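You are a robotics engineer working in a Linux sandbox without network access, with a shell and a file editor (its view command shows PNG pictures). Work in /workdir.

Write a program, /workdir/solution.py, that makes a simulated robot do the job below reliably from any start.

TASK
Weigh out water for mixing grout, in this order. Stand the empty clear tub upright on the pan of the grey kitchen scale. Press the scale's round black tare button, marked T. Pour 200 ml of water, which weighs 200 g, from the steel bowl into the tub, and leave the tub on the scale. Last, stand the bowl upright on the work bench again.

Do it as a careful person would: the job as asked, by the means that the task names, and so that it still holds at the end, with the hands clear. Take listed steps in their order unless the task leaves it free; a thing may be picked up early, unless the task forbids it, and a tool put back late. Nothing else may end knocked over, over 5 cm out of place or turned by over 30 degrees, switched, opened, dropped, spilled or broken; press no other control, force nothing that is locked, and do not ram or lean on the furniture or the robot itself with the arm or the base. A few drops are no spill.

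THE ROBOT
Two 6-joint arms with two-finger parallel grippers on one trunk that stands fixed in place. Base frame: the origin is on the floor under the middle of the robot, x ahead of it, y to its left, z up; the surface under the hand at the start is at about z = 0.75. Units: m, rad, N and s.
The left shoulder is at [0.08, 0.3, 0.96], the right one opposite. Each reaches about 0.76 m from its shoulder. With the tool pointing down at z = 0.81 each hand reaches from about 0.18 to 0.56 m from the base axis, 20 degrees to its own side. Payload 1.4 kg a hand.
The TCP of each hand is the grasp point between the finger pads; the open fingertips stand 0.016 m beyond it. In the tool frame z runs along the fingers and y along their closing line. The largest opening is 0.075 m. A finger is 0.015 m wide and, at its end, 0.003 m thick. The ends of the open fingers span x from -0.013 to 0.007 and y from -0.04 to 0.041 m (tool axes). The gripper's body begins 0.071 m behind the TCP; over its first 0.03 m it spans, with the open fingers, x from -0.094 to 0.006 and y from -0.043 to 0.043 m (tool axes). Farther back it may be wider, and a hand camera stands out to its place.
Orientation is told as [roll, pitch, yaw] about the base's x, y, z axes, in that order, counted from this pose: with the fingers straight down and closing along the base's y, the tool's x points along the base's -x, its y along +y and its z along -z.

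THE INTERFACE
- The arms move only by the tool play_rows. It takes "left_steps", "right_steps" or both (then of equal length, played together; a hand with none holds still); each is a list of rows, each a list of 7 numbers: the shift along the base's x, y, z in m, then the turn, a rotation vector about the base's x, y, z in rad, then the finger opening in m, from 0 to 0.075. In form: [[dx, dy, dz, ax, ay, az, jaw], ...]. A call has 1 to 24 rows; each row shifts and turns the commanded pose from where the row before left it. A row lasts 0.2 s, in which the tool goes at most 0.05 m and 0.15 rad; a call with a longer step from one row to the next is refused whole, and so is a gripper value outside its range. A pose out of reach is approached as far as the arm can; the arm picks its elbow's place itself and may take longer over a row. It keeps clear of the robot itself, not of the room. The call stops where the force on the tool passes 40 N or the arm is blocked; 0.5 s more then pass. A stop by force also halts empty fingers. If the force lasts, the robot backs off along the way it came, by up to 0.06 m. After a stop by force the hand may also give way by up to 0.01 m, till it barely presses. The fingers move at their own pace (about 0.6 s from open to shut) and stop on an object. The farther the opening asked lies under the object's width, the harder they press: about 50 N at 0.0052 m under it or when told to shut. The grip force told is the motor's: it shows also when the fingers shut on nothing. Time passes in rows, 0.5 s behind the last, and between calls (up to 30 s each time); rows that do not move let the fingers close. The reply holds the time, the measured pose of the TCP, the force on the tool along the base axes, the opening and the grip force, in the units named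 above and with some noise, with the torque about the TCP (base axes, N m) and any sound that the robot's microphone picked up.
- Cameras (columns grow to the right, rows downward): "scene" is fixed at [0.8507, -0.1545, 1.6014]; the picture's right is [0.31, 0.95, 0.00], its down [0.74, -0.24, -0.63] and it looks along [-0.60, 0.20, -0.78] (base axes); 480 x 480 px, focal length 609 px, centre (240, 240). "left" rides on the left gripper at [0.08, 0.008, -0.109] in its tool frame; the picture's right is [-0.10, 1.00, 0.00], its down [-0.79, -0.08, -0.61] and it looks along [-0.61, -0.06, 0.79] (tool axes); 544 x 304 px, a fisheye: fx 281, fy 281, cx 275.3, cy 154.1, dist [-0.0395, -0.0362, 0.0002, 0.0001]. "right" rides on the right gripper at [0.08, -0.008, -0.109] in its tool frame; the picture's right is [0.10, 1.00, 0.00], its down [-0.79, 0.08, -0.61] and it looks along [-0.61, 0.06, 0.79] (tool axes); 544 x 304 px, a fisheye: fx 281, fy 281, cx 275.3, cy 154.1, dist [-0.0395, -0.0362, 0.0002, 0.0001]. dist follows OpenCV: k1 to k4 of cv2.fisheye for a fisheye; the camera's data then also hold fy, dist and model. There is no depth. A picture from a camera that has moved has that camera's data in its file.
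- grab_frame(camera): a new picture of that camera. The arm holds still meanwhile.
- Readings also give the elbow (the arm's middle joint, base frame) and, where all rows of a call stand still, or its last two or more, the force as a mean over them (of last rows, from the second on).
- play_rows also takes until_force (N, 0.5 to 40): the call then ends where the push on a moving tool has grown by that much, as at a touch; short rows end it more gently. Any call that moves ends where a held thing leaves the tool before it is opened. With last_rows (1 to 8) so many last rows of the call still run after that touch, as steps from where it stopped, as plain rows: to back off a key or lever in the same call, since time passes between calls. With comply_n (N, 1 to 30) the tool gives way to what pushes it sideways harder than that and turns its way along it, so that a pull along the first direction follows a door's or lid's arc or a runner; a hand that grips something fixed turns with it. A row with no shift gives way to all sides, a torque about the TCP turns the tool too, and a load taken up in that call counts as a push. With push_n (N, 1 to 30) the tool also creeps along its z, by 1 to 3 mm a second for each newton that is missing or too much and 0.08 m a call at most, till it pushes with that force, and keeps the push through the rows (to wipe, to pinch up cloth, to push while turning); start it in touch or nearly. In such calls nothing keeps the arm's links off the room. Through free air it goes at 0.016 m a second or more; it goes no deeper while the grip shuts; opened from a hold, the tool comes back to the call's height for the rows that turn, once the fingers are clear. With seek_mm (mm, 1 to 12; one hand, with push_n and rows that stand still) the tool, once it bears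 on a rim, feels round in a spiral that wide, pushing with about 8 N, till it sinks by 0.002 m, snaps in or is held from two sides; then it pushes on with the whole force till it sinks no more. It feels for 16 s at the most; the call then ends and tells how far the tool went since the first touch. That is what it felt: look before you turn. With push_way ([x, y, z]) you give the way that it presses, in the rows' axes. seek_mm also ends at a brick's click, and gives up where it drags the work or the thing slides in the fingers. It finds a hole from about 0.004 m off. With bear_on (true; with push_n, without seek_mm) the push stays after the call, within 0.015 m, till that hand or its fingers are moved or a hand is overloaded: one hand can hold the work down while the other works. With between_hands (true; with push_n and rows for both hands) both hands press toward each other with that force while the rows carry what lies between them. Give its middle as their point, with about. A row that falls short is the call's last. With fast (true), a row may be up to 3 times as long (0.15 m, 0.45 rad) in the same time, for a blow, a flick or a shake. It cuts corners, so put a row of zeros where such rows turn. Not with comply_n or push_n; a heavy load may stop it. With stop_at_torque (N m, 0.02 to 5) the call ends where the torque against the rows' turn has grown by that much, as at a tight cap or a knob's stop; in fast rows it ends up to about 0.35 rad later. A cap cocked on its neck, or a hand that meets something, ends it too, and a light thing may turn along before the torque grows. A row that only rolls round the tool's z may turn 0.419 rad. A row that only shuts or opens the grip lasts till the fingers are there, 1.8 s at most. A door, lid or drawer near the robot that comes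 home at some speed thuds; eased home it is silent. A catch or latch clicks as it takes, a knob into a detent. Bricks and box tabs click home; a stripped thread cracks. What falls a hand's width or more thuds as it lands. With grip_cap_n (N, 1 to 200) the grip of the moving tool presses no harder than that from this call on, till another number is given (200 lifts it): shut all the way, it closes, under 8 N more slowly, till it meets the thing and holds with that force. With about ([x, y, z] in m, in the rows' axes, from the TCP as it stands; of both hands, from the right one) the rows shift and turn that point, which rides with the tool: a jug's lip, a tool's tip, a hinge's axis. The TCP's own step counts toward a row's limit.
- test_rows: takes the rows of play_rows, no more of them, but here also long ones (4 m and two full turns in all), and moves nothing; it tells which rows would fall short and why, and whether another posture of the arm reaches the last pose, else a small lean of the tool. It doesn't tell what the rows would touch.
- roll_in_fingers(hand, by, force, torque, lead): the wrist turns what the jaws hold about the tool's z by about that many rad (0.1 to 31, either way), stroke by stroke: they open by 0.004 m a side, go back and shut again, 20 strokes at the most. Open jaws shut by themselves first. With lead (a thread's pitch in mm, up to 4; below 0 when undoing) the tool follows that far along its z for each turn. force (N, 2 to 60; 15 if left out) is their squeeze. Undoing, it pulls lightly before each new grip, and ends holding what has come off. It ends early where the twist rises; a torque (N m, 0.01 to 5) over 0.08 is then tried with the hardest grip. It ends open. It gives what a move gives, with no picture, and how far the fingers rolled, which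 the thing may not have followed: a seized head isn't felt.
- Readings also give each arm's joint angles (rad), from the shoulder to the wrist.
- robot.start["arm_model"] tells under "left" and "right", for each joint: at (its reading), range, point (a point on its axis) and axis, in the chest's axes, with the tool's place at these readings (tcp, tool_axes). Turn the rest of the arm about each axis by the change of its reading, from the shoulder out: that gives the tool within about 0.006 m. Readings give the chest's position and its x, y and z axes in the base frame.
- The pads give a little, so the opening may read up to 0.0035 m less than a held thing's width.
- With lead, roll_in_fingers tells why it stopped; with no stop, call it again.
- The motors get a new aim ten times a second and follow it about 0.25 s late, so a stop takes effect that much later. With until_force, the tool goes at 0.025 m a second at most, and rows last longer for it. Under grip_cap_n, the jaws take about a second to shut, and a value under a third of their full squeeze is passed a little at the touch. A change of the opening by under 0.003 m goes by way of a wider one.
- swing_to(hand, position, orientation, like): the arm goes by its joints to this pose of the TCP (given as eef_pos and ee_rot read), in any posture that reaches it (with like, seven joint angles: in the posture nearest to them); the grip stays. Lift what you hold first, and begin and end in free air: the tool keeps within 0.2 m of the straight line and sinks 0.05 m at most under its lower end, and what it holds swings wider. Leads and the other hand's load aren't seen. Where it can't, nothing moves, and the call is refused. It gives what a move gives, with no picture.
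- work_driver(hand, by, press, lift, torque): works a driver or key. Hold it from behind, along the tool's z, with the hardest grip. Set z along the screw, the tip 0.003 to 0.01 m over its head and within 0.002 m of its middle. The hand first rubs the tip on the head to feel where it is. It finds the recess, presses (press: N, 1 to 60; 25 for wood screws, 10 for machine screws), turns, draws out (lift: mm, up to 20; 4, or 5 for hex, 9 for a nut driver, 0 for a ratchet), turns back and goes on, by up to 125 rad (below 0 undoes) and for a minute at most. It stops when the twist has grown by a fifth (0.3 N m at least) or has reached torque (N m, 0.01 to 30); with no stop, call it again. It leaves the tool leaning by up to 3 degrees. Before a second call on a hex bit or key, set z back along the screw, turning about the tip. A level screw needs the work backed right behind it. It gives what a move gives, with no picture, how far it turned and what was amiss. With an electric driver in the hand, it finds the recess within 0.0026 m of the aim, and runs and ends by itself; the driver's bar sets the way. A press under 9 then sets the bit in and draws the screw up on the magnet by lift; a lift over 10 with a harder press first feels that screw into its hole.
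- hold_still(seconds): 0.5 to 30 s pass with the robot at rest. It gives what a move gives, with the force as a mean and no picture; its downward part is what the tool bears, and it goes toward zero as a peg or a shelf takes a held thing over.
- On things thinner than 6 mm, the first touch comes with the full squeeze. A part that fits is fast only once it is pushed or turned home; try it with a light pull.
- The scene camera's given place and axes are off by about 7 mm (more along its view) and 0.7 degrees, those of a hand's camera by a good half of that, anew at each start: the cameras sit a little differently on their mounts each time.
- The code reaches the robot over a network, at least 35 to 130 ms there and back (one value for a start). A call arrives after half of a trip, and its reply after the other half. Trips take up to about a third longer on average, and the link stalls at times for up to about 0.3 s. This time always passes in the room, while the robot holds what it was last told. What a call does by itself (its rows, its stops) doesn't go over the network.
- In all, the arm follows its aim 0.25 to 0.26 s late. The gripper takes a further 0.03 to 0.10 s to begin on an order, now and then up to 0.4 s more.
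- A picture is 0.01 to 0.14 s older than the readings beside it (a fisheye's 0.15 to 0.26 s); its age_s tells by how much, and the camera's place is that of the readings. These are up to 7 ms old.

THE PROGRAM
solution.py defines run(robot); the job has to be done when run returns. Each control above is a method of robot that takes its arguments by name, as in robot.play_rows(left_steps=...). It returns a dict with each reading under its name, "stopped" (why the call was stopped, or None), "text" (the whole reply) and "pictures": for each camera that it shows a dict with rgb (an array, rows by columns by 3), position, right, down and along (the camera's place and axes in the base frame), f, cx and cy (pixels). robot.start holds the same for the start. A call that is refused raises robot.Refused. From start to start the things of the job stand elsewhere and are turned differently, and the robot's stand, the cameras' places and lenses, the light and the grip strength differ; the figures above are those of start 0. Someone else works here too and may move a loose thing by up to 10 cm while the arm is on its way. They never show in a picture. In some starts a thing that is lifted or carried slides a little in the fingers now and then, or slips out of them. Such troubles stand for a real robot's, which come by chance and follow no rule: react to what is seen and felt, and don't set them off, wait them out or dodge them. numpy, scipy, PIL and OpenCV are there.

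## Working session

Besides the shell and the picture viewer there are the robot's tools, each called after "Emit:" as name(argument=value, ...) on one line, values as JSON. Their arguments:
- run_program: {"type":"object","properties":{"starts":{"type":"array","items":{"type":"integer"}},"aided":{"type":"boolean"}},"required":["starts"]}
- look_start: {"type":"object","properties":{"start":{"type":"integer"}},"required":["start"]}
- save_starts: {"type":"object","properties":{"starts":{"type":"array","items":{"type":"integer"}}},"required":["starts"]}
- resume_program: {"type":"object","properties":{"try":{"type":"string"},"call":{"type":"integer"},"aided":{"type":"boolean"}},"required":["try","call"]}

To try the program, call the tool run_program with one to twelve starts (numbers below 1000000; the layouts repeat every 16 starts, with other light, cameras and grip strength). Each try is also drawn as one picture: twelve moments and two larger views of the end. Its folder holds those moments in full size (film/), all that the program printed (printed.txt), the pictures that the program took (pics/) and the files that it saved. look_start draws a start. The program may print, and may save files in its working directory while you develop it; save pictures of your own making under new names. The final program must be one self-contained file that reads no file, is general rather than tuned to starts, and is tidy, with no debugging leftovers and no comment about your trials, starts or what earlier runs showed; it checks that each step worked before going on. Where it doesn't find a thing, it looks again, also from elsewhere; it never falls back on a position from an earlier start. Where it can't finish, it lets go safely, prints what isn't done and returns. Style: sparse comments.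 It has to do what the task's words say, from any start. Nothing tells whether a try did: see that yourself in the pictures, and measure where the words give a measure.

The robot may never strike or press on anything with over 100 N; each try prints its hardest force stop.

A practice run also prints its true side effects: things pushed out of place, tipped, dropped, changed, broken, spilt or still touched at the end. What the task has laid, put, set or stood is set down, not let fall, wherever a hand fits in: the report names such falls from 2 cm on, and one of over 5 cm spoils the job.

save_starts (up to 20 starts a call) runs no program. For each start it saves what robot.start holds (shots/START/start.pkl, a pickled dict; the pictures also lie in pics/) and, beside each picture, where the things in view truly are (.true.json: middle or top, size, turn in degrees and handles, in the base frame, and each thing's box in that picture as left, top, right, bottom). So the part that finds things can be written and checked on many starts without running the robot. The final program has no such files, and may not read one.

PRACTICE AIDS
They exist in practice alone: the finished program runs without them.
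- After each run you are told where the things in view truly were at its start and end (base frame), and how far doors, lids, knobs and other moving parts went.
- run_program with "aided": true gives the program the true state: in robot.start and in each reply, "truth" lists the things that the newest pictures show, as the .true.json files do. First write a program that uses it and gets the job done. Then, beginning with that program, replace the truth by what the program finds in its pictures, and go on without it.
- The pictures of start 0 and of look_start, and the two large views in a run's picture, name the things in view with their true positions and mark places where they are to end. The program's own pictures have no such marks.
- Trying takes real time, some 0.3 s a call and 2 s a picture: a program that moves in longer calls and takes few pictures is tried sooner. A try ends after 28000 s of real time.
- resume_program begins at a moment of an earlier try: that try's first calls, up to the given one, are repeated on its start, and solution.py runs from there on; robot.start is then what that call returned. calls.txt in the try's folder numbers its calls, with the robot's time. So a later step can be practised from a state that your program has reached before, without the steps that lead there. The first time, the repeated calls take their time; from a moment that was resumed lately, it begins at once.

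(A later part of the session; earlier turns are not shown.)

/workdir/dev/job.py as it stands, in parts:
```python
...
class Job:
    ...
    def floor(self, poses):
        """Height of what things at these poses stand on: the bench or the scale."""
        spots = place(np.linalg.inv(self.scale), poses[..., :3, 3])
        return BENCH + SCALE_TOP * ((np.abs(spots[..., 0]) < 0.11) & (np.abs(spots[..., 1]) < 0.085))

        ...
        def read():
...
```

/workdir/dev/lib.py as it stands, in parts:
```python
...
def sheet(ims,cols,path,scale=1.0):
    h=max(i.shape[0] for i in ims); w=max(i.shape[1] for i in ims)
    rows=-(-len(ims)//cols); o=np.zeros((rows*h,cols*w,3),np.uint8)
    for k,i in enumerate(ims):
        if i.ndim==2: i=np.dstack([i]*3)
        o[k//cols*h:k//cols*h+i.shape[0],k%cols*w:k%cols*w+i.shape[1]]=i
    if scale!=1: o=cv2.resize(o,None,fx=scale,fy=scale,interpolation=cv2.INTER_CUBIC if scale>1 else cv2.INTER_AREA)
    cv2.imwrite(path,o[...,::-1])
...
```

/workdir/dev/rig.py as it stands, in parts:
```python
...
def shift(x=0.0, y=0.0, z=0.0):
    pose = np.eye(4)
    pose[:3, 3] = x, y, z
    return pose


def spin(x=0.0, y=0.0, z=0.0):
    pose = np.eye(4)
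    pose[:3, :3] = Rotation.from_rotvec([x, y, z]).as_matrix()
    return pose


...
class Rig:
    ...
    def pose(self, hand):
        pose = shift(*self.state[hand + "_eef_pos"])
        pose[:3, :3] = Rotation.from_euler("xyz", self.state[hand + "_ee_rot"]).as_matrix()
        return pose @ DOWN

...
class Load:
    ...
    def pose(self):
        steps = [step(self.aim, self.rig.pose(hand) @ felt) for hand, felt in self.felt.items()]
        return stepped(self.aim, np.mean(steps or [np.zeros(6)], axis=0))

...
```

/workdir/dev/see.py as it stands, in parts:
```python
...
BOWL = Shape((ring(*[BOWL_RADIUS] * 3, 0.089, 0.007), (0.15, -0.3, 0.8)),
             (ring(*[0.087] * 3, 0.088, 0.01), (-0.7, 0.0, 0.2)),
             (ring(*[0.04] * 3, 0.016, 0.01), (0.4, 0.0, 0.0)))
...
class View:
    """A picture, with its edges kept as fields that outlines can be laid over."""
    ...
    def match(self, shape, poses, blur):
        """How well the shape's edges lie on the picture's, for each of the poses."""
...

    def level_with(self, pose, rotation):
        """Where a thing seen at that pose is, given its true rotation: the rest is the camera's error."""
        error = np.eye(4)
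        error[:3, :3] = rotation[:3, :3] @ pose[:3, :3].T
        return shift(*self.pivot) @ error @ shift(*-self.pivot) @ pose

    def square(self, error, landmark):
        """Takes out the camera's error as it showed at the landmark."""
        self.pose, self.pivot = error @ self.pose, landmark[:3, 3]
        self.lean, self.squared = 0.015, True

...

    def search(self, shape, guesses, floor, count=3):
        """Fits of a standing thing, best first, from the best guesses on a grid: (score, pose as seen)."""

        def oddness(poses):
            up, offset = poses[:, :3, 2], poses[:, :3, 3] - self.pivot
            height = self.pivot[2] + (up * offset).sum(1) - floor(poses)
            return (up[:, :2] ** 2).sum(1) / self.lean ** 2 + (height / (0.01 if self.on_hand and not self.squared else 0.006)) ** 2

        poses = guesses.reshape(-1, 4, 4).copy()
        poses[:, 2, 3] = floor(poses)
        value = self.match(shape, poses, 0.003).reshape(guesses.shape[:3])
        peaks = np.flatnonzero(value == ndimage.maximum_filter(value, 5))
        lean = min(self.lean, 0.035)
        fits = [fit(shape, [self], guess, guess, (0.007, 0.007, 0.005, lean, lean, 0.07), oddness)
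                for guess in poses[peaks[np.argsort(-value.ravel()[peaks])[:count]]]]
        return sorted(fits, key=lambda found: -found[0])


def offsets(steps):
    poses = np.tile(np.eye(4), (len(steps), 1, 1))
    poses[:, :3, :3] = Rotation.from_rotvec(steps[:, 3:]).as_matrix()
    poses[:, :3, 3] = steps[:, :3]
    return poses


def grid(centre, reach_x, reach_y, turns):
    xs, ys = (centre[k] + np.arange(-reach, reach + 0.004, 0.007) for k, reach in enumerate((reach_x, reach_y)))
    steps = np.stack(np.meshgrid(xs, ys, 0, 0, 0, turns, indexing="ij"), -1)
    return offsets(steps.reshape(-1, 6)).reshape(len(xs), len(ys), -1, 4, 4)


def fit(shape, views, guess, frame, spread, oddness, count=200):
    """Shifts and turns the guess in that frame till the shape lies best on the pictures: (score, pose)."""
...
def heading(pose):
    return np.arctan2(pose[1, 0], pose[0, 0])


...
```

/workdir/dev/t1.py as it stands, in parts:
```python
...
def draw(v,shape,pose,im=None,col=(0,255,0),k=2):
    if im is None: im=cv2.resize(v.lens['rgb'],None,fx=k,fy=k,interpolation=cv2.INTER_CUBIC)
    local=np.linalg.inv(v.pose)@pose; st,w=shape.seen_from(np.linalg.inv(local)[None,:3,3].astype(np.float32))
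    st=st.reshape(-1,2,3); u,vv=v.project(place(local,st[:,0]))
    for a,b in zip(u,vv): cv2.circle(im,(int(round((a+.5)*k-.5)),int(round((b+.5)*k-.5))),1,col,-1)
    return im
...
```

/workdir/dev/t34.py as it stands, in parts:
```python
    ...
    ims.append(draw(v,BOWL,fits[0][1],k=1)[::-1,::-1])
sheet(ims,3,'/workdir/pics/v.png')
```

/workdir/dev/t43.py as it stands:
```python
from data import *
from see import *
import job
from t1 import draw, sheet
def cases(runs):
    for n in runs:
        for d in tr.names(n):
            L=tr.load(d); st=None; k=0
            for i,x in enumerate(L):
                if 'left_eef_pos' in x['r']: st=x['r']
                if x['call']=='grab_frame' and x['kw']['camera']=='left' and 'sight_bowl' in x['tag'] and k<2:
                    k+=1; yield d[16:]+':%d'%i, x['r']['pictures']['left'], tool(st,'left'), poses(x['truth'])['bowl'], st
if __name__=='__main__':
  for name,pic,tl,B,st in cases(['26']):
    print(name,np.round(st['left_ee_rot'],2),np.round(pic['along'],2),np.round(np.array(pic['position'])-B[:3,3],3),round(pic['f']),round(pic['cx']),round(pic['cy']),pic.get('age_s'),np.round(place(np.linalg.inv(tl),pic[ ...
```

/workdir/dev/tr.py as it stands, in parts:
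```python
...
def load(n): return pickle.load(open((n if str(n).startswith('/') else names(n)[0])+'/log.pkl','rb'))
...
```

```bash
cd /workdir/dev; python t43.py; python rep.py 26.38 26.52 26.55 2>&1 | cut -c1-260
```

```text
6_start3:101 [ 0.25 -0.61 -1.83] [-0.11 -0.95 -0.29] [-0.058  0.223  0.199] 281 275 154 0.188 [ 0.081  0.008 -0.109]
6_start24:76 [ 0.25 -0.61 -1.83] [-0.11 -0.95 -0.29] [-0.057  0.228  0.2  ] 281 275 154 0.204 [ 0.08   0.007 -0.109]
6_start38:75 [ 0.25 -0.61 -1.84] [-0.11 -0.95 -0.29] [-0.052  0.227  0.201] 281 275 154 0.191 [ 0.081  0.008 -0.109]
6_start38:203 [ 0.26 -0.66 -1.93] [-0.2  -0.95 -0.24] [-0.046  0.219  0.213] 281 275 154 0.168 [ 0.081  0.008 -0.109]
6_start47:107 [ 0.25 -0.61 -1.83] [-0.11 -0.95 -0.29] [-0.059  0.228  0.199] 281 275 154 0.169 [ 0.081  0.007 -0.109]
6_start52:101 [ 0.25 -0.61 -1.83] [-0.11 -0.95 -0.29] [-0.049  0.233  0.2  ] 281 275 154 0.176 [ 0.081  0.008 -0.109]
6_start52:133 [ 0.25 -0.61 -1.84] [-0.11 -0.95 -0.29] [-0.051  0.23   0.199] 281 275 154 0.193 [ 0.08   0.008 -0.109]
6_start53:98 [ 0.26 -0.61 -1.84] [-0.11 -0.95 -0.29] [-0.047  0.227  0.199] 281 275 154 0.189 [ 0.081  0.008 -0.109]
6_start54:76 [ 0.26 -0.62 -1.84] [-0.11 -0.95 -0.29] [-0.055  0.23   0.199] 281 275 154 0.253 [ 0.08   0.007 -0.109]
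6_start55:108 [ 0.26 -0.61 -1.84] [-0.11 -0.95 -0.29] [-0.055  0.238  0.199] 281 275 154 0.181 [ 0.081  0.008 -0.109]
6_start55:140 [ 0.26 -0.61 -1.83] [-0.1  -0.95 -0.29] [-0.055  0.237  0.199] 281 275 154 0.161 [ 0.081  0.008 -0.109]
== 026_start38
9 3.3 finish.survey | scale s 123 l 110 r 130 | tub ['scene3', 'left4', 'right5'] [[110, 51], [83, 53], [115, 81]] 109(-9 0 2 2°) 83(-6 -5 -2 1°) 115(-8 3 4 2°) at [0.399 0.267] 0
16 20.3 finish.carry_tub.reach_tub | scale s 125 r 130 | tub ['scene12', 'right13'] [[110, 50], [112, 73]] 109(-9 0 2 2°) 111(-8 3 3 2°) at [0.399 0.267] 0
26 31.3 finish.carry_tub.regard | scale s 125 r 130 | held ['scene22', 'right23'] 192 err (-9 0 2 0°) lean 1 true 1 vs expected [-5 -4  0  1  0 -2] gap 0.0138
32 37.4 finish.carry_tub.regard | scale s 125 r 129 | held ['scene28', 'right29'] 188 err (-6 -2 2 1°) lean 3 true 2 vs expected [ 4 -8  7 -4 -1  1] gap 0.0138
38 43.8 finish.carry_tub.regard | scale s 118 r 126 | held ['scene34', 'right35'] 156 err (-4 -1 0 0°) lean 1 true 2 vs expected [-1 -4  2 -2  0 -1] gap 0.0138
52 58.1 finish.watch | scale s 111 l 120 r 123 | tub ['scene46', 'left47', 'right48'] [[99, 59], [81, 62], [88, 67]] 98(-3 1 -1 1°) 81(-1 -2 -4 1°) 88(1 5 -2 2°) at [ 0.489 -0.069] 0
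  ! 59 74.4 finish.work.tare.press ['heard: click']
69 82.5 finish.tare.watch | scale r 92 s 118 l 122 r 127 | grams [(0.91, 0), (0.96, 0), (0.95, 0)]
70 82.5 finish.tare.watch | scale | grams [(0.91, 0), (0.96, 0), (0.95, 0)]
71 82.5 finish.tare.watch | scale | bowl ['scene63', 'left64', 'right65'] [[105, 44], [62, 40], [79, 39]] 105(3 0 -1) 62(10 -13 -5) 78(3 -2 -1) at [ 0.369 -0.323] 0
76 91.2 finish.take_bowl.sight_bowl | scale | bowl ['left75'] [[56]] 55(7 15 -7) at [ 0.369 -0.323] 0
78 91.2 finish.take_bowl.sight_bowl | scale | bowl ['right77'] [[83]] 83(-1 12 1) at [ 0.369 -0.323] 0
88 105.4 finish.add_water | scale | tub ['scene87'] [[98, 59]] 97(-3 1 -1 1°) at [ 0.489 -0.069] 0
  ! 168 144.1 finish.work.add_water.pour.trickle.tip.turn ['left hand out of reach, approached as far as the arm can: row 1 (row 1: joint 4 at its end (1 is at the shoulder); short by 0.003 m and 0.017 rad)']
180 166.0 upset ["the bowl can't be tilted further"]
190 173.6 finish.watch | scale s 111 l 122 r 124 | tub ['scene184', 'left185', 'right186'] [[93, 57], [81, 66], [92, 79]] 93(-5 2 -2 2°) 80(0 -3 -3 1°) 91(2 6 -3 1°) at [ 0.489 -0.069] 0
198 179.8 finish.watch | scale s 110 l 122 r 124 | grams [(0.83, 189), (0.93, 189), (0.93, 189)]
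199 179.8 finish.watch | scale | bowl ['scene192', 'left193', 'right194'] [[114, 39], [97, 40], [81, 36]] 113(0 -1 -4) 96(2 1 0) 81(2 -2 1) at [ 0.382 -0.319] 0
204 188.1 finish.take_bowl.sight_bowl | scale | bowl ['left203'] [[42]] 42(3 10 -7) at [ 0.382 -0.319] 0
206 188.1 finish.take_bowl.sight_bowl | scale | bowl ['right205'] [[88]] 88(-1 11 2) at [ 0.382 -0.319] 0
212 195.9 upset ["the bowl can't be gripped"]
222 203.6 finish.watch | scale s 111 l 123 r 124 | tub ['scene216', 'left217', 'right218'] [[93, 58], [81, 69], [92, 79]] 93(-6 2 -3 2°) 81(-1 -2 -2 1°) 91(2 7 -4 1°) at [ 0.489 -0.069] 0
230 212.2 finish.watch | scale s 111 l 122 r 124 | grams [(0.83, 189), (0.93, 189), (0.92, 189)]
231 212.2 finish.watch | scale | bowl ['scene224', 'left225', 'right226'] [[105, 39], [93, 40], [86, 37]] 104(-1 -1 -4) 92(1 -1 -2) 85(1 -2 2) at [ 0.394 -0.325] 0
236 218.6 finish.draw_bowl_near.take_bowl.sight_bowl | scale | bowl ['right235'] [[94]] 93(-2 11 2) at [ 0.394 -0.325] 0
255 237.9 finish.draw_bowl_near.watch | scale s 110 l 122 r 125 | bowl ['scene249', 'left250', 'right251'] [[114, 39], [105, 40], [84, 39]] 113(-2 -1 -6) 105(2 0 0) 83(3 -2 -2) at [ 0.376 -0.298] 0
260 246.3 finish.take_bowl.sight_bowl | scale | bowl ['left259'] [[30]] 29(-2 22 -10) at [ 0.376 -0.298] 0
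262 246.3 finish.take_bowl.sight_bowl | scale | bowl ['right261'] [[90]] 89(-1 11 1) at [ 0.376 -0.298] 0
268 254.4 upset ["the bowl can't be gripped"]
278 262.1 finish.watch | scale s 111 l 123 r 124 | tub ['scene272', 'left273', 'right274'] [[93, 56], [84, 70], [90, 78]] 92(-6 2 -3 2°) 83(0 -2 -2 1°) 90(2 5 -3 1°) at [ 0.489 -0.069] 0
286 268.4 finish.watch | scale s 110 l 121 r 123 | grams [(0.82, 189), (0.93, 189), (0.93, 189)]
287 268.4 finish.watch | scale | bowl ['scene280', 'left281', 'right282'] [[106, 38], [94, 42], [87, 36]] 105(1 0 -2) 94(2 -2 -3) 86(4 -1 -1) at [ 0.394 -0.314] 0
292 276.8 finish.take_bowl.sight_bowl | scale | bowl ['left291'] [[35]] 35(3 11 -8) at [ 0.394 -0.314] 0
294 276.8 finish.take_bowl.sight_bowl | scale | bowl ['right293'] [[89]] 89(-2 11 2) at [ 0.394 -0.314] 0
304 290.8 finish.add_water | scale | tub ['scene303'] [[93, 56]] 92(-5 2 -2 2°) at [ 0.489 -0.069] 0
  ! 425 340.7 finish.work.add_water.pour.trickle.tip.turn ['left hand out of reach, approached as far as the arm can: row 1 (row 1: joint 4 at its end (1 is at the shoulder); short by 0.003 m and 0.017 rad)']
436 362.4 upset ["the bowl can't be tilted further"]
446 370.4 finish.watch | scale s 110 l 123 r 124 | tub ['scene440', 'left441', 'right442'] [[94, 55], [75, 66], [91, 81]] 93(-6 2 -2 2°) 75(0 -3 -4 0°) 90(2 6 -3 1°) at [ 0.489 -0.069] 0
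454 376.8 finish.watch | scale s 111 l 122 r 124 | grams [(0.86, 100), (0.93, 190), (0.92, 190)]
455 376.8 finish.watch | scale | bowl ['scene448', 'left449', 'right450'] [[105, 38], [88, 40], [83, 36]] 105(2 0 -2) 88(3 -2 -3) 82(4 0 0) at [ 0.393 -0.333] 0
460 382.4 finish.draw_bowl_near.take_bowl.sight_bowl | scale | bowl ['right459'] [[91]] 90(-1 12 1) at [ 0.393 -0.333] 0
479 401.9 finish.draw_bowl_near.watch | scale s 111 l 124 r 122 | bowl ['scene473', 'left474', 'right475'] [[111, 38], [102, 43], [81, 40]] 110(3 -1 -2) 102(1 0 -1) 81(1 -2 2) at [ 0.376 -0.294] 0
484 409.9 finish.take_bowl.sight_bowl | scale | bowl ['left483'] [[31]] 30(11 27 -13) at [ 0.376 -0.294] 0
486 409.9 finish.take_bowl.sight_bowl | scale | bowl ['right485'] [[87]] 86(-1 12 2) at [ 0.376 -0.294] 0
492 418.1 upset ["the bowl can't be gripped"]
502 426.1 finish.watch | scale s 111 l 122 r 119 | tub ['scene496', 'left497', 'right498'] [[92, 57], [79, 68], [91, 81]] 92(-6 2 -2 2°) 79(0 -5 -5 1°) 90(2 7 -4 2°) at [ 0.489 -0.069] 0
510 432.7 finish.watch | scale s 110 l 121 r 120 | grams [(0.86, 100), (0.93, 190), (0.92, 190)]
511 432.7 finish.watch | scale | bowl ['scene504', 'left505', 'right506'] [[120, 40], [106, 42], [83, 33]] 119(-3 -1 -6) 105(2 -1 -1) 82(1 -3 3) at [ 0.38  -0.284] 0
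516 441.2 finish.take_bowl.sight_bowl | scale | bowl ['left515'] [[26]] 26(1 28 -5) at [ 0.38  -0.284] 0
518 441.2 finish.take_bowl.sight_bowl | scale | bowl ['right517'] [[88]] 87(-1 11 1) at [ 0.38  -0.284] 0
524 449.6 upset ["the bowl can't be gripped"]
534 457.2 finish.watch | scale s 111 l 121 r 114 | tub ['scene528', 'left529', 'right530'] [[94, 57], [77, 66], [90, 80]] 93(-5 2 -2 2°) 76(1 -4 -4 1°) 89(3 6 -4 1°) at [ 0.489 -0.069] 0
542 463.7 finish.watch | scale s 111 l 121 r 114 | grams [(0.86, 100), (0.93, 190), (0.92, 190)]
543 463.7 finish.watch | scale | bowl ['scene536', 'left537', 'right538'] [[119, 44], [92, 42], [86, 38]] 118(-1 -1 -3) 91(2 -3 -3) 85(2 -2 0) at [ 0.386 -0.274] 0
548 469.2 finish.draw_bowl_near.take_bowl.sight_bowl | scale | bowl ['right547'] [[87]] 86(-2 11 1) at [ 0.386 -0.274] 0
567 489.1 finish.draw_bowl_near.watch | scale s 111 l 122 r 124 | bowl ['scene561', 'left562', 'right563'] [[109, 38], [105, 40], [81, 40]] 109(-1 -1 -4) 105(2 -1 -2) 80(1 -1 -1) at [ 0.377 -0.294] 0
572 497.2 finish.take_bowl.sight_bowl | scale | bowl ['left571'] [[35]] 35(4 13 -7) at [ 0.377 -0.294] 0
574 497.2 finish.take_bowl.sight_bowl | scale | bowl ['right573'] [[84]] 83(-1 12 2) at [ 0.377 -0.294] 0
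580 505.7 upset ["the bowl can't be gripped"]
590 513.6 finish.watch | scale s 111 l 123 r 123 | tub ['scene584', 'left585', 'right586'] [[94, 56], [78, 66], [88, 79]] 93(-6 2 -3 2°) 77(1 -4 -5 0°) 88(2 6 -3 1°) at [ 0.489 -0.069] 0
598 520.3 finish.watch | scale s 110 l 123 r 123 | grams [(0.86, 100), (0.92, 190), (0.92, 190)]
599 520.3 finish.watch | scale | bowl ['scene592', 'left593', 'right594'] [[109, 40], [96, 44], [82, 37]] 108(0 -1 -2) 95(0 -2 -2) 82(1 -2 0) at [ 0.381 -0.313] 0
604 528.6 finish.take_bowl.sight_bowl | scale | bowl ['left603'] [[36]] 36(-3 2 -12) at [ 0.381 -0.313] 0
606 528.6 finish.take_bowl.sight_bowl | scale | bowl ['right605'] [[91]] 90(-1 11 2) at [ 0.381 -0.313] 0
612 537.0 upset ["the bowl can't be gripped"]
pour t 118-340, worst likeness 0.92: 0@0.540 0 0 0@0.600 0 0 4@0.690 34 55 68@0.722 79 90 106@0.765 126 140 153@0.799 166 177 185@0.815 190 180 180@0.802 182 183 185@0.827 189 189 189@0.548 189 189 189@0.572 189 189 189@0.596 189 189 189@0.620 189 189 189@0.64
{'rest': 941, 'restpic': 123, 'pour': 872, 'pourpic': 209} end 542.1 calls 420 pictures 154
== 026_start52
9 3.4 finish.survey | scale s 124 l 115 r 126 | tub ['scene3', 'left4', 'right5'] [[106, 78], [54, 48], [90, 72]] 105(-2 3 -1 0°) 53(1 -4 -2 1°) 90(-1 5 3 1°) at [0.455 0.301] 0
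16 18.8 finish.carry_tub.reach_tub | scale s 125 r 128 | tub ['scene12', 'right13'] [[101, 74], [96, 73]] 101(-2 3 -1 0°) 96(-1 6 1 0°) at [0.455 0.301] 0
26 29.8 finish.carry_tub.regard | scale s 125 r 129 | held ['scene22', 'right23'] 158 err (1 2 2 -1°) lean 1 true 2 vs expected [ 1 -5 -2 -2  1  0] gap 0.0136
32 35.9 finish.carry_tub.regard | scale s 126 r 128 | held ['scene28', 'right29'] 156 err (1 3 3 1°) lean 2 true 2 vs expected [-3  9 -4  1  1  1] gap 0.0136
38 42.5 finish.carry_tub.regard | scale s 110 r 122 | held ['scene34', 'right35'] 140 err (3 4 1 1°) lean 3 true 4 vs expected [ 5 12 -9  2 -1  0] gap 0.0136
52 57.3 finish.watch | scale s 117 l 117 r 123 | tub ['scene46', 'left47', 'right48'] [[98, 98], [78, 77], [78, 64]] 97(4 3 0 1°) 77(4 3 -2 1°) 78(7 9 -1 0°) at [ 0.537 -0.019] 0
  ! 61 76.0 finish.work.tare.press ['heard: click']
71 84.2 finish.tare.watch | scale r 88 s 121 l 120 r 125 | grams [(0.9, 0), (0.97, 0), (0.94, 0)]
72 84.2 finish.tare.watch | scale | grams [(0.9, 0), (0.97, 0), (0.94, 0)]
73 84.2 finish.tare.watch | scale | bowl ['scene65', 'left66', 'right67'] [[132, 38], [37, 37], [59, 40]] 131(12 5 2) 35(7 -2 -4) 59(10 4 -1) at [ 0.423 -0.332] 0
78 90.8 finish.draw_bowl_near.take_bowl.sight_bowl | scale | bowl ['right77'] [[87]] 87(-5 4 0) at [ 0.423 -0.332] 0
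97 113.4 finish.draw_bowl_near.watch | scale s 120 l 121 r 123 | bowl ['scene91', 'left92', 'right93'] [[127, 42], [51, 42], [64, 38]] 126(8 4 0) 51(15 -8 -6) 63(10 2 -1) at [ 0.399 -0.256] 0
102 122.4 finish.take_bowl.sight_bowl | scale | bowl ['left101'] [[69]] 69(-8 -28 5) at [ 0.399 -0.256] 0
104 122.4 finish.take_bowl.sight_bowl | scale | bowl ['right103'] [[85]] 84(-5 3 0) at [ 0.399 -0.256] 0
110 130.8 upset ["the bowl can't be gripped"]
120 138.7 finish.watch | scale s 120 l 120 r 124 | tub ['scene114', 'left115', 'right116'] [[98, 98], [78, 58], [78, 64]] 97(4 3 0 1°) 77(5 3 -2 0°) 78(7 8 0 0°) at [ 0.537 -0.019] 0
128 145.9 finish.watch | scale s 120 l 119 r 123 | grams [(0.9, 0), (0.97, 0), (0.94, 0)]
129 145.9 finish.watch | scale | bowl ['scene122', 'left123', 'right124'] [[127, 43], [51, 39], [60, 44]] 126(7 3 -1) 50(14 -6 -4) 60(9 2 -2) at [ 0.395 -0.262] 0
134 154.7 finish.take_bowl.sight_bowl | scale | bowl ['left133'] [[70]] 70(-9 -29 6) at [ 0.395 -0.262] 0
136 154.7 finish.take_bowl.sight_bowl | scale | bowl ['right135'] [[87]] 87(-4 2 -1) at [ 0.395 -0.262] 0
146 170.1 finish.add_water | scale | tub ['scene145'] [[92, 50]] 91(4 3 0 1°) at [ 0.537 -0.019] 0
231 237.3 finish.watch | scale s 115 l 124 r 124 | grams [(0.87, 200), (0.93, 200), (0.88, 200)]
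232 237.3 finish.watch | scale | bowl ['scene225', 'left226', 'right227'] [[134, 39], [52, 44], [60, 42]] 133(11 3 1) 52(12 -3 -3) 59(9 2 -2) at [ 0.406 -0.273] 0
pour t 183-209, worst likeness 0.91: 30@0.540 37 52 60@0.538 68 78 93@0.592 115 133 147@0.631 162 183 178@0.531 178 180 184@0.654 189 193@0.662 197@0.663 200@0.543
{'rest': 597, 'restpic': 84, 'pour': 510, 'pourpic': 130} end 237.3 calls 161 pictures 56
== 026_start55
9 3.4 finish.survey | scale s 129 l 112 r 125 | tub ['scene3', 'left4', 'right5'] [[107, 64], [94, 68], [115, 79]] 106(-8 13 1 0°) 93(-10 5 -1 1°) 115(-8 17 2 2°) at [0.396 0.247] 0
16 19.9 finish.carry_tub.reach_tub | scale s 129 r 127 | tub ['scene12', 'right13'] [[93, 61], [95, 83]] 93(-9 15 0 0°) 94(-12 7 6 1°) at [0.399 0.339] 0
24 26.5 finish.carry_tub.reach_tub | scale s 129 r 126 | tub ['scene20', 'right21'] [[104, 61], [98, 82]] 104(-9 15 0 -1°) 98(-13 7 5 1°) at [0.399 0.339] 0
34 36.9 finish.carry_tub.regard | scale s 129 r 128 | held ['scene30', 'right31'] 174 err (-8 10 5 -1°) lean 1 true 2 vs expected [-2 -1  3 -2  0 -2] gap 0.0125
40 43.7 finish.carry_tub.regard | scale s 129 r 125 | held ['scene36', 'right37'] 169 err (-6 13 1 0°) lean 4 true 5 vs expected [  0  22 -10   3   0   1] gap 0.0124
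46 50.4 finish.carry_tub.regard | scale s 124 r 118 | held ['scene42', 'right43'] 129 err (-4 11 -1 2°) lean 3 true 4 vs expected [ 7  7 -7  1 -1  1] gap 0.0124
60 65.0 finish.watch | scale s 122 l 116 r 118 | tub ['scene54', 'left55', 'right56'] [[88, 58], [78, 56], [80, 60]] 87(-4 13 -2 1°) 78(-4 10 -3 1°) 80(-3 17 -2 0°) at [ 0.484 -0.067] 0
  ! 68 83.0 finish.work.tare.press ['heard: click']
78 91.2 finish.tare.watch | scale r 90 s 124 l 118 r 122 | grams [(0.87, 0), (0.95, 0), (0.95, 0)]
79 91.2 finish.tare.watch | scale | grams [(0.87, 0), (0.95, 0), (0.95, 0)]
80 91.2 finish.tare.watch | scale | bowl ['scene72', 'left73', 'right74'] [[162, 43], [62, 49], [81, 35]] 162(3 9 6) 61(2 -8 -11) 81(1 11 -2) at [ 0.391 -0.335] 0
85 97.8 finish.draw_bowl_near.take_bowl.sight_bowl | scale | bowl ['right84'] [[87]] 87(-2 8 0) at [ 0.391 -0.335] 0
104 118.3 finish.draw_bowl_near.watch | scale s 123 l 119 r 120 | bowl ['scene98', 'left99', 'right100'] [[168, 44], [67, 49], [78, 46]] 168(1 8 5) 66(0 1 -6) 77(0 10 -2) at [ 0.37 -0.3 ] 0
109 126.8 finish.take_bowl.sight_bowl | scale | bowl ['left108'] [[31]] 31(15 13 -2) at [ 0.37 -0.3 ] 0
111 126.8 finish.take_bowl.sight_bowl | scale | bowl ['right110'] [[83]] 82(-3 8 1) at [ 0.37 -0.3 ] 0
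117 134.7 upset ["the bowl can't be gripped"]
127 142.5 finish.watch | scale s 123 l 118 r 121 | tub ['scene121', 'left122', 'right123'] [[89, 48], [75, 53], [79, 60]] 88(-4 13 -2 1°) 74(-5 10 -3 1°) 79(-2 18 -3 1°) at [ 0.484 -0.067] 0
135 148.9 finish.watch | scale s 123 l 118 r 122 | grams [(0.87, 0), (0.95, 0), (0.95, 0)]
136 148.9 finish.watch | scale | bowl ['scene129', 'left130', 'right131'] [[162, 46], [72, 49], [77, 38]] 162(1 8 4) 71(1 -6 -10) 77(1 10 -5) at [ 0.384 -0.305] 0
141 157.2 finish.take_bowl.sight_bowl | scale | bowl ['left140'] [[30]] 29(19 13 -2) at [ 0.384 -0.305] 0
143 157.2 finish.take_bowl.sight_bowl | scale | bowl ['right142'] [[83]] 82(-3 8 0) at [ 0.384 -0.305] 0
153 172.0 finish.add_water | scale | tub ['scene152'] [[95, 50]] 94(-4 13 -3 1°) at [ 0.484 -0.067] 0
235 236.6 finish.watch | scale s 121 l 118 r 120 | grams [(0.76, 200), (0.92, 200), (0.89, 200)]
236 236.6 finish.watch | scale | bowl ['scene229', 'left230', 'right231'] [[165, 43], [66, 50], [75, 40]] 164(1 9 4) 66(0 1 -6) 74(-1 12 -1) at [ 0.388 -0.313] 0
pour t 185-209, worst likeness 0.94: 2@0.540 4 10 30@0.576 49 68 85@0.615 101 115 126@0.653 140 147 161@0.703 181 185 185@0.698 190@0.706 196@0.709 200@0.589
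{'rest': 598, 'restpic': 89, 'pour': 471, 'pourpic': 98} end 236.6 calls 163 pictures 57
```

```bash
cd /workdir/dev; cat > t44.py <<'E'
from t43 import *
ims=[]
seen=set()
for name,pic,tl,B,st in cases(['26']):
    k=name.split(':')[0]
    if k in seen: continue
    seen.add(k)
    v=View(pic,tl)
    im=draw(v,BOWL,B,col=(255,0,0),k=1)
    score,p=v.search(BOWL,grid(B[:2,3],0.04,0.04,[0.0]),on_bench)[0]
    im=draw(v,BOWL,p,im,k=1)
    im=np.ascontiguousarray(im[::-1,::-1]); cv2.putText(im,name+' %d'%score,(4,14),0,0.45,(255,255,0),1); ims.append(im)
sheet(ims,3,'/workdir/pics/v.png')
E
python t44.py
```

```text
(no output)
```

View /workdir/pics/v.png

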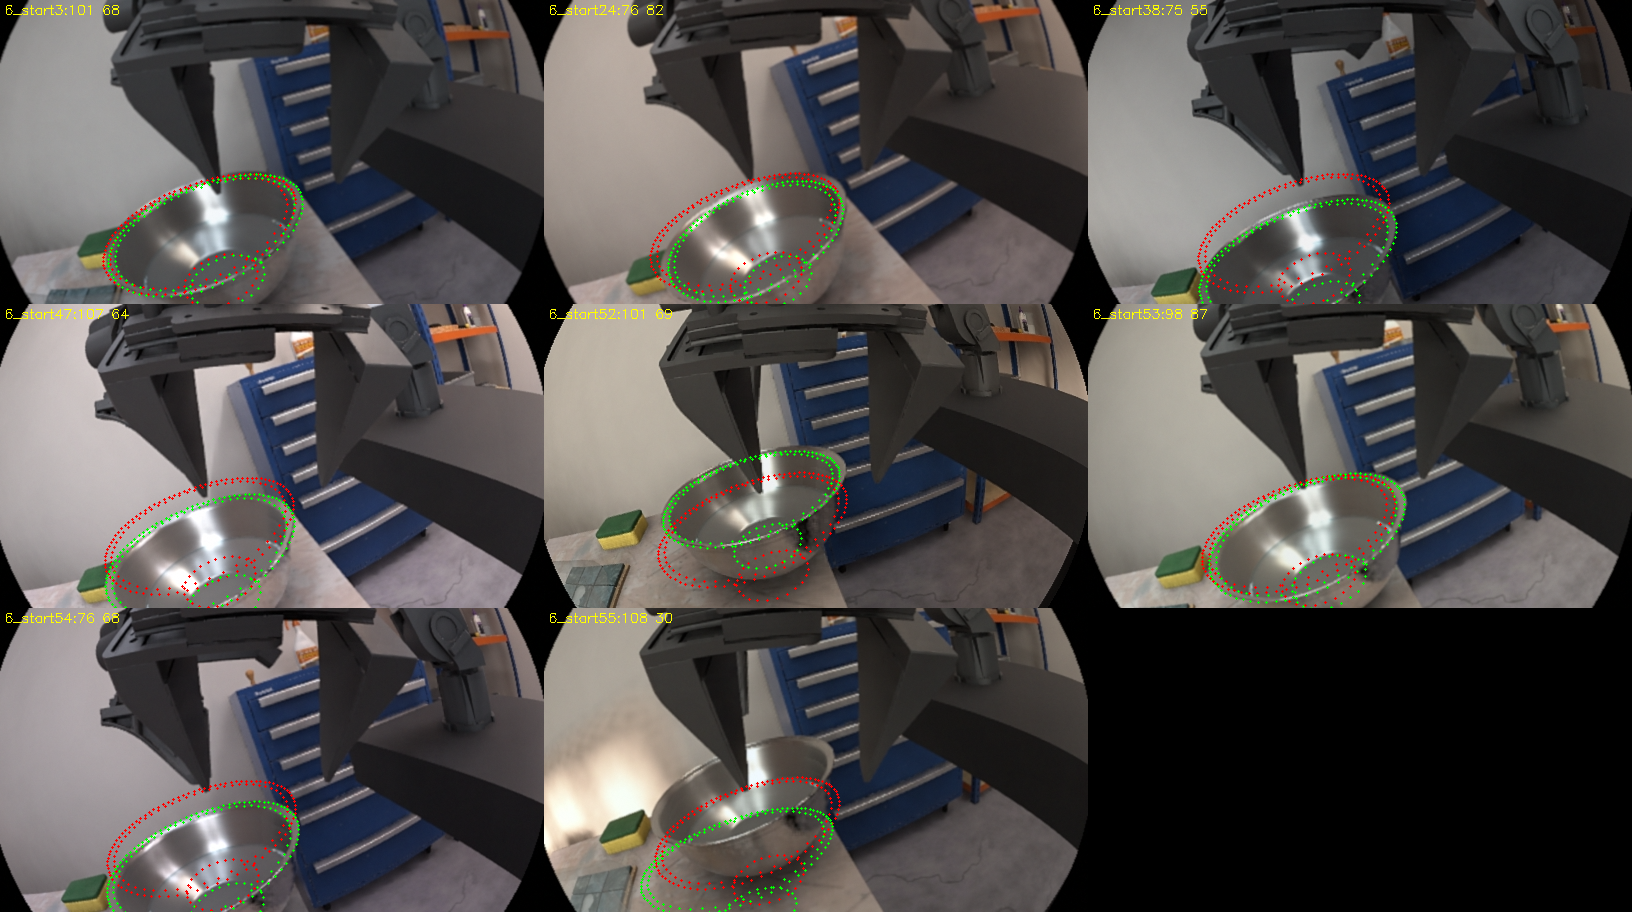

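```bash
cd /workdir/dev; cp rig.py see.py job.py old/ 2>/dev/null; python - <<'E'
s=open('see.py').read()
old=s[s.index('    def search(self'):s.index('def offsets')]
new='''    def search(self, shape, guesses, floor, count=3, nods=(0.0,)):
        """Fits of a standing thing, best first, from the best guesses on a grid: (score, pose as seen)."""

        def oddness(poses):
            up, offset = poses[:, :3, 2], poses[:, :3, 3] - self.pivot
            height = self.pivot[2] + (up * offset).sum(1) - floor(poses)
            loose = 0.01 if self.on_hand and not self.squared else 0.006
            return (up[:, :2] ** 2).sum(1) / self.lean ** 2 + (height / loose) ** 2

        poses = guesses.reshape(-1, 4, 4).copy()
        poses[:, 2, 3] = floor(poses)
        poses = np.concatenate([self.nodded(spin(*nod * self.pose[:3, 0])) @ poses for nod in nods])
        value = self.match(shape, poses, 0.003).reshape(len(nods), *guesses.shape[:3])
        peaks = np.flatnonzero(value == ndimage.maximum_filter(value, (3, 5, 5, 5)))
        lean = min(self.lean, 0.035)
        fits = [fit(shape, [self], guess, guess, (0.007, 0.007, 0.005, lean, lean, 0.07), oddness)
                for guess in poses[peaks[np.argsort(-value.ravel()[peaks])[:count]]]]
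        return sorted(fits, key=lambda found: -found[0])


'''
s=s.replace(old,new)
old=s[s.index('    def level_with'):s.index('    def square')]
new='''    def nodded(self, turn):
        return shift(*self.pivot) @ turn @ shift(*-self.pivot)

    def level_with(self, pose, rotation):
        """Where a thing seen at that pose is, given its true rotation: the rest is the camera's error."""
        error = np.eye(4)
        error[:3, :3] = rotation[:3, :3] @ pose[:3, :3].T
        return self.nodded(error) @ pose

'''
s=s.replace(old,new)
open('see.py','w').write(s)
E
cat > t44.py <<'E'
from t43 import *
import time
ims=[]
for name,pic,tl,B,st in cases(sys.argv[1:]):
    v=View(pic,tl); t0=time.process_time()
    im=draw(v,BOWL,B,col=(255,0,0),k=1)
    fits=v.search(BOWL,grid(B[:2,3],0.05,0.05,[0.0]),on_bench,4,np.arange(-0.15,0.16,0.03))
    score,p=fits[0]
    spot=v.level_with(p,spin(z=heading(p)))
    print(name,[round(f[0]) for f in fits],np.round((spot-B)[:3,3]*1000),'lean %.1f'%np.degrees(np.arccos(p[2,2])),'%.1f'%(time.process_time()-t0))
    im=draw(v,BOWL,p,im,k=1)
    im=np.ascontiguousarray(im[::-1,::-1]); cv2.putText(im,name+' %d'%score,(4,14),0,0.45,(255,255,0),1); ims.append(im)
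sheet(ims[:12],3,'/workdir/pics/v.png')
E
python t44.py 26
```

```text
6_start3:101 [68, 67, 35, 30] [-5.  2.  1.] lean 0.8 0.4
6_start24:76 [79, 78, 78, 42] [ 4.  1. -8.] lean 4.1 0.4
6_start38:75 [54, 43, 38, 18] [ 6. 15. -7.] lean 6.0 0.5
6_start38:203 [43, 41, 23, 18] [ -1.  -5. -21.] lean 4.5 0.6
6_start47:107 [66, 66, 39, 37] [10. 15. -8.] lean 3.3 0.5
6_start52:101 [69, 28, 20, 19] [ -8. -28.   5.] lean 4.1 0.5
6_start52:133 [70, 28, 19, 18] [ -9. -29.   6.] lean 4.0 0.5
6_start53:98 [88, 88, 40, 34] [-4.  8. -1.] lean 2.5 0.5
6_start54:76 [43, 42, 41, 33] [-63.  15.   6.] lean 11.0 0.5
6_start55:108 [71, 32, 22, 22] [ -3. -19.  17.] lean 5.7 0.4
6_start55:140 [72, 29, 27, 26] [ -4. -31.   7.] lean 7.7 0.4
```

View /workdir/pics/v.png

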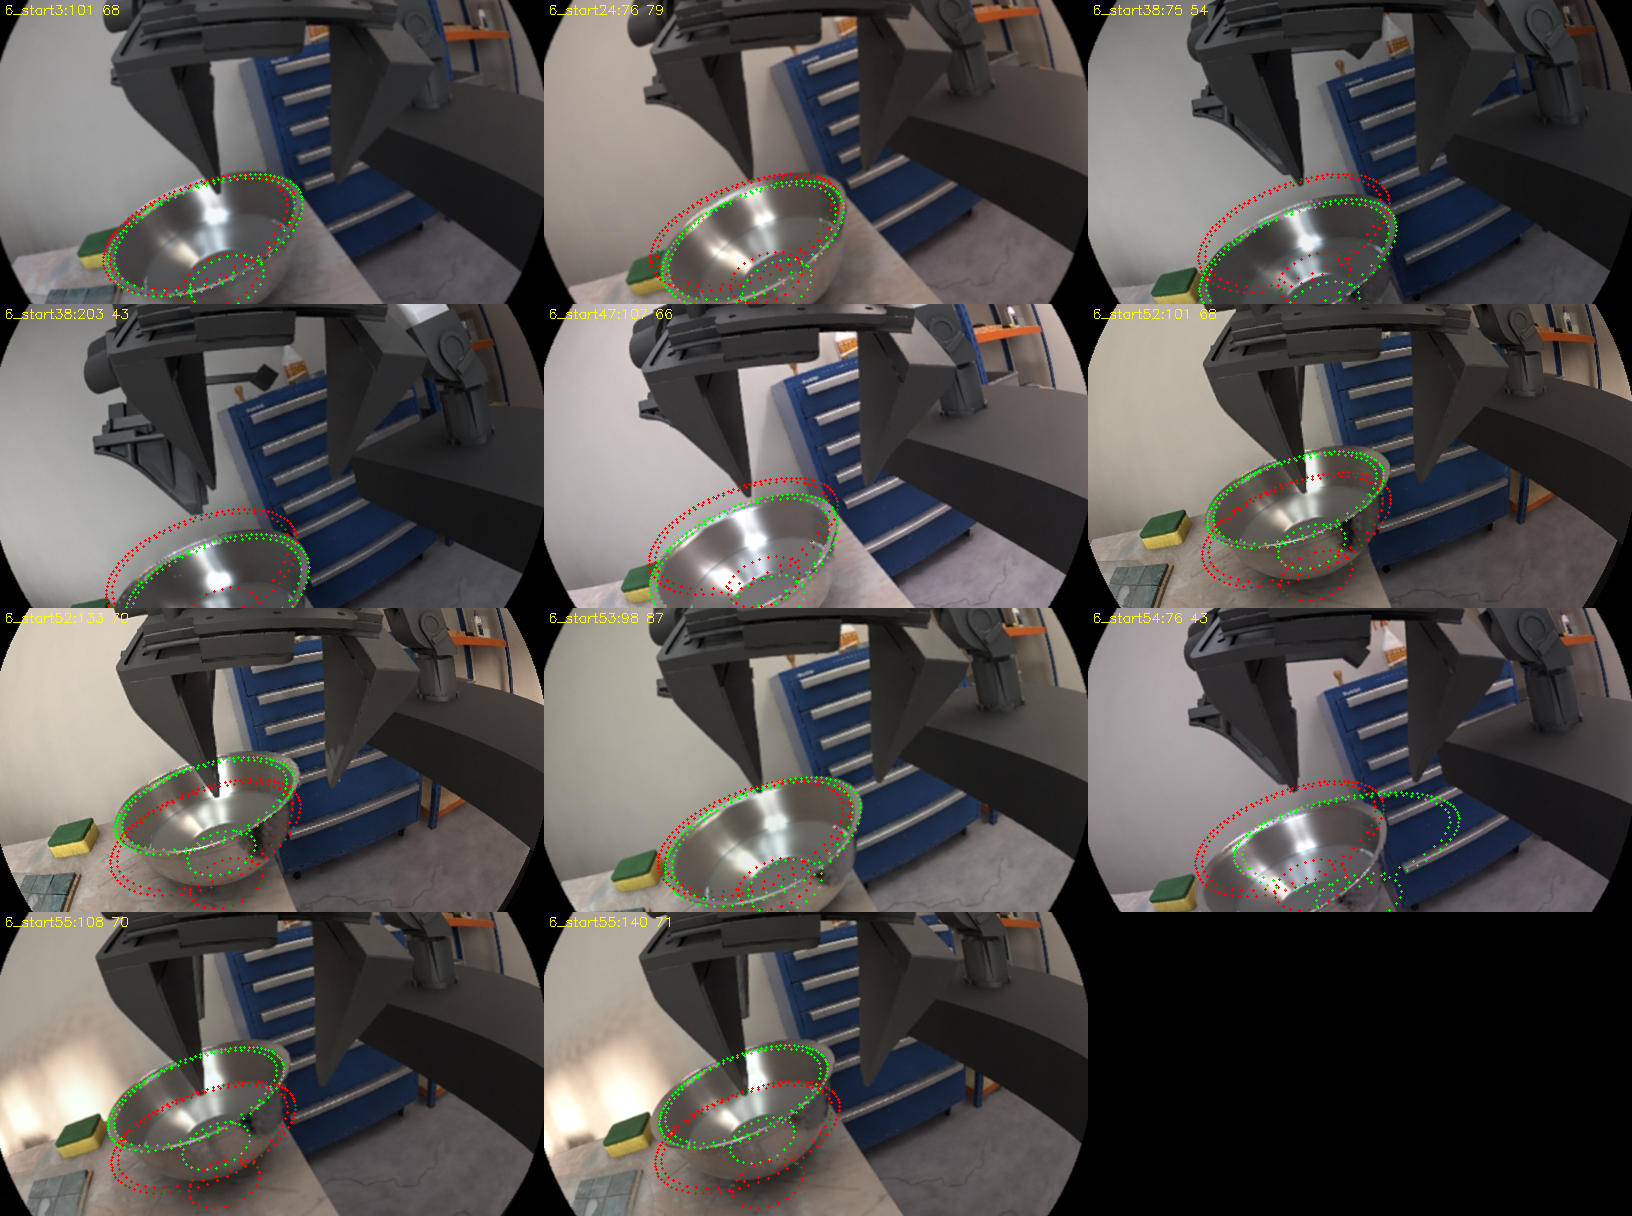

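```bash
cd /workdir/dev; cat arm.py | head -60; python - <<'E'
import pickle,numpy as np
s=pickle.load(open('/workdir/shots/0/start.pkl','rb'))
m=s['arm_model']['left']
print(m if not isinstance(m,dict) else {k:v for k,v in m.items()})
E
```

```text
"""closed-form IK and rough clearances (development only)"""
import sys; sys.path.insert(0,'/workdir/dev')
import numpy as np, itertools
from rig import *
L1,L2,L3=np.hypot(0.1189,0.2357),np.hypot(0.2422,0.0704),0.0738
A1=np.arctan2(0.2357,0.1189)+0.467; A2=np.arctan2(-0.0704,0.2422)+0.467+1.627
RG=np.array([[-2.58,3.02],[-1.536,2.059],[0.035+0.2,3.054],[-1.536,1.536],[0.035,3.107],[-2.059,2.059]])
def ik(hand,P):
    P=np.asarray(P).reshape(-1,4,4); X,Y,Z,T=P[:,:3,0],P[:,:3,1],P[:,:3,2],P[:,:3,3]
    W=T-0.1668*Z-0.043*X; B=np.array([0.06,0.3 if hand=='left' else -0.3,0.96]); d=W-B
    yaw=np.arctan2(d[:,1],d[:,0]); e=np.c_[np.cos(yaw),np.sin(yaw),0*yaw]; n=np.c_[-e[:,1],e[:,0],0*yaw]
    zn=(Z*n).sum(1); u=Z-zn[:,None]*n; u/=np.linalg.norm(u,axis=1)[:,None]
    J4=W-L3*u; S=B+0.02*e; r=((J4-S)*e).sum(1); h=J4[:,2]-0.96; D=np.hypot(r,h)
    c=(D*D-L1*L1-L2*L2)/(2*L1*L2); bend=np.where(c<1,np.arccos(np.clip(c,-1,1)),-(D-L1-L2)*10)
    b=np.maximum(bend,0); a1=np.arctan2(h,r)+np.arctan2(L2*np.sin(b),L1+L2*np.cos(b)); a2=a1-bend
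    q2=A1-a1; q3=A2-a2-q2; au=np.arctan2(u[:,2],(u*e).sum(1)); au=np.where(au>np.pi/2,au-2*np.pi,au); q4=(0.467+1.627+1.0418)-(au+np.pi/2)-q2-q3
    q5=np.pi/2+np.arcsin(zn); a5=np.cross(u,n); q6=np.arctan2((np.cross(a5,-X)*-Z).sum(1),(a5*-X).sum(1))
    q=np.c_[-yaw,q2,q3,q4,q5,q6]; E=S+L1*(np.cos(a1)[:,None]*e+np.sin(a1)[:,None]*[0,0,1])
    return q,np.minimum(q-RG[:,0],RG[:,1]-q).min(1),dict(W=W,J4=J4,E=E,a5=a5)
def hull(g):
    pts=[]
    for s in(1,-1):
        for t in(0,.25,.5,.75,1):
            for x in np.linspace(-0.013-0.081*t,0.007,2+int(t*3)): pts.append((x,s*(g/2+0.003+0.028*t),0.016-0.064*t,0.0))
        for x in(-0.094,-0.044,0.006): pts+=[(x,s*max(0.043,g/2+0.031),-0.07,0.0),(x,s*0.043,-0.1,0.0)]
    pts+=[(-0.094,0,-0.085,0),(-0.043,0,-0.115,0.032),(-0.043,0,-0.167,0.04),(0.08,0,-0.109,0.02),(0.045,0,-0.118,0.01),(0.01,0,-0.125,0.012)]
    return np.array(pts)
def balls(hand,P,g=0.014):
    P=np.asarray(P).reshape(-1,4,4); q,m,k=ik(hand,P); H=hull(g)
    c=np.einsum('nij,kj->nki',P[:,:3,:3],H[:,:3])+P[:,None,:3,3]
    more=[k['W']+0.05*k['a5'],k['J4']]+[k['J4']+(k['E']-k['J4'])*t for t in(.25,.5,.75,1)]
    return np.concatenate([c,np.stack(more,1)],1),np.r_[H[:,3],0.04,0.045,0.03,0.03,0.035,0.045],q,m
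def boxd(c,mid,half,rad=0.0):
    d=np.abs(c-mid)-half; xy=np.linalg.norm(np.maximum(d[...,:2]+rad,0),axis=-1)-rad+np.minimum((d[...,:2]+rad).max(-1),0)
    return np.hypot(np.maximum(xy,0),np.maximum(d[...,2],0))+np.minimum(np.maximum(xy,d[...,2]),0)
def clear(c,r,scale):
    tub=boxd(c,np.array([scale[0]+0.018,scale[1],0.826]),np.array([0.088,0.085,0.058]),0.03)
    bar=np.minimum(boxd(c,np.array([0.05,0,0.838]),np.array([0.12,0.45,0.027])),np.hypot(c[...,0]+0.02,c[...,1])-0.03)
    return (tub-r).min(1),(bar-r).min(1)
def hold(az,chi,lean,roll=0.3,depth=0.025):
    """chi +1: bowl on the hand's left; -1: on its right. Pose told from the bowl's base."""
    return spin(z=az+chi*np.pi/2)@shift(0,-chi*0.087,0.09-depth)@spin(x=chi*roll)@spin(y=-lean)@DOWN
def pouring(scale,psi,tilt,off=(-0.015,0),low=0.05):
    return shift(scale[0]+0.018,scale[1],0.884)@spin(z=psi)@shift(*off,max(low,0.12-0.1*tilt))@spin(y=tilt)@shift(-0.094,0,-0.09)
def camera(hand):
    s=1 if hand=='left' else -1; C=np.eye(4); C[:3]=np.column_stack([(-0.1*s,1,0),(-0.79,-0.08*s,-0.61),(-0.61,-0.06*s,0.79),(0.08,0.008*s,-0.109)]); return C
def sees(hand,P,bowl,scale):
    """margin in px inside the picture, clearance of the sight lines from the bowl, distance"""
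    C=P@camera(hand); pts=np.array([(scale[0]-0.086+a,scale[1]+b,0.768) for a in(-0.012,0.012) for b in(-0.03,0.03)])
    l=place(np.linalg.inv(C),pts); rr=np.hypot(l[:,0],l[:,1]); th=np.arctan2(rr,l[:,2]); th=th*(1-0.0395*th**2-0.0362*th**4); u=281*th*l[:,0]/rr; v=281*th*l[:,1]/rr
    px=min((230-np.abs(u)).min(),(v+154).min(),(-35-v+np.maximum(np.abs(u)-30,0)*0.8).min())
    line=C[:3,3]+(pts-C[:3,3])[:,None]*np.linspace(0,1,40)[:,None]; lb=place(np.linalg.inv(bowl),line.reshape(-1,3))
    d=np.where(lb[:,2]<0.09,np.linalg.norm(lb-[0,0,0.09],axis=1)-0.093,np.hypot(np.maximum(np.hypot(lb[:,0],lb[:,1])-0.094,0),lb[:,2]-0.09)).min()
    return px,d,np.linalg.norm(l.mean(0))
if __name__=='__main__':
    import tr,data
    for x in tr.load('13.24')[::40]:
        if 'right_eef_pos' in x['r']:
            for h in HANDS: print(np.round(ik(h,data.tool(x['r'],h))[0][0],2),np.delete(x['r'][h+'_joint angles'],2))
{'at': [-0.00367, 0.46705, 0.0, 1.627, 1.04179, 1.56434, -0.00524], 'range': [[-2.58309, 3.01942], [-1.53589, 2.05949], [0.0, 0.0], [0.03491, 3.05433], [-1.53589, 1.53589], [0.03491, 3.10669], [-2.05949, 2.05949]], 'point': [[0.06, 0.3, -0.0409], [0.08, 0.3, 0.0], [0.08, 0.3, 0.0], [0.1989, 0.3005, 0.2357], [0.4411, 0.3014, 0.1653], [0.481, 0.3015, 0.0915], [0.4417, 0.3012, 0.056]], 'axis': [[0.0, 0.0, -1.0], [-0.0037, 1.0, 0.0], [0.0, 0.0, 0.0], [-0.0037, 1.0, 0.0], [-0.0037, 1.0, 0.0], [1.0, 0.0037, 0.0057], [-0.0057, 0.0065, 1.0]], 'slides': [False, False, False, False, False, False, False], 'tcp': [0.3984, 0.3004, -0.0753], 'tool_axes': [[-1.0, 0.0016, -0.0057], [0.0017, 1.0, -0.0065], [0.0057, -0.0065, -1.0]]}
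```

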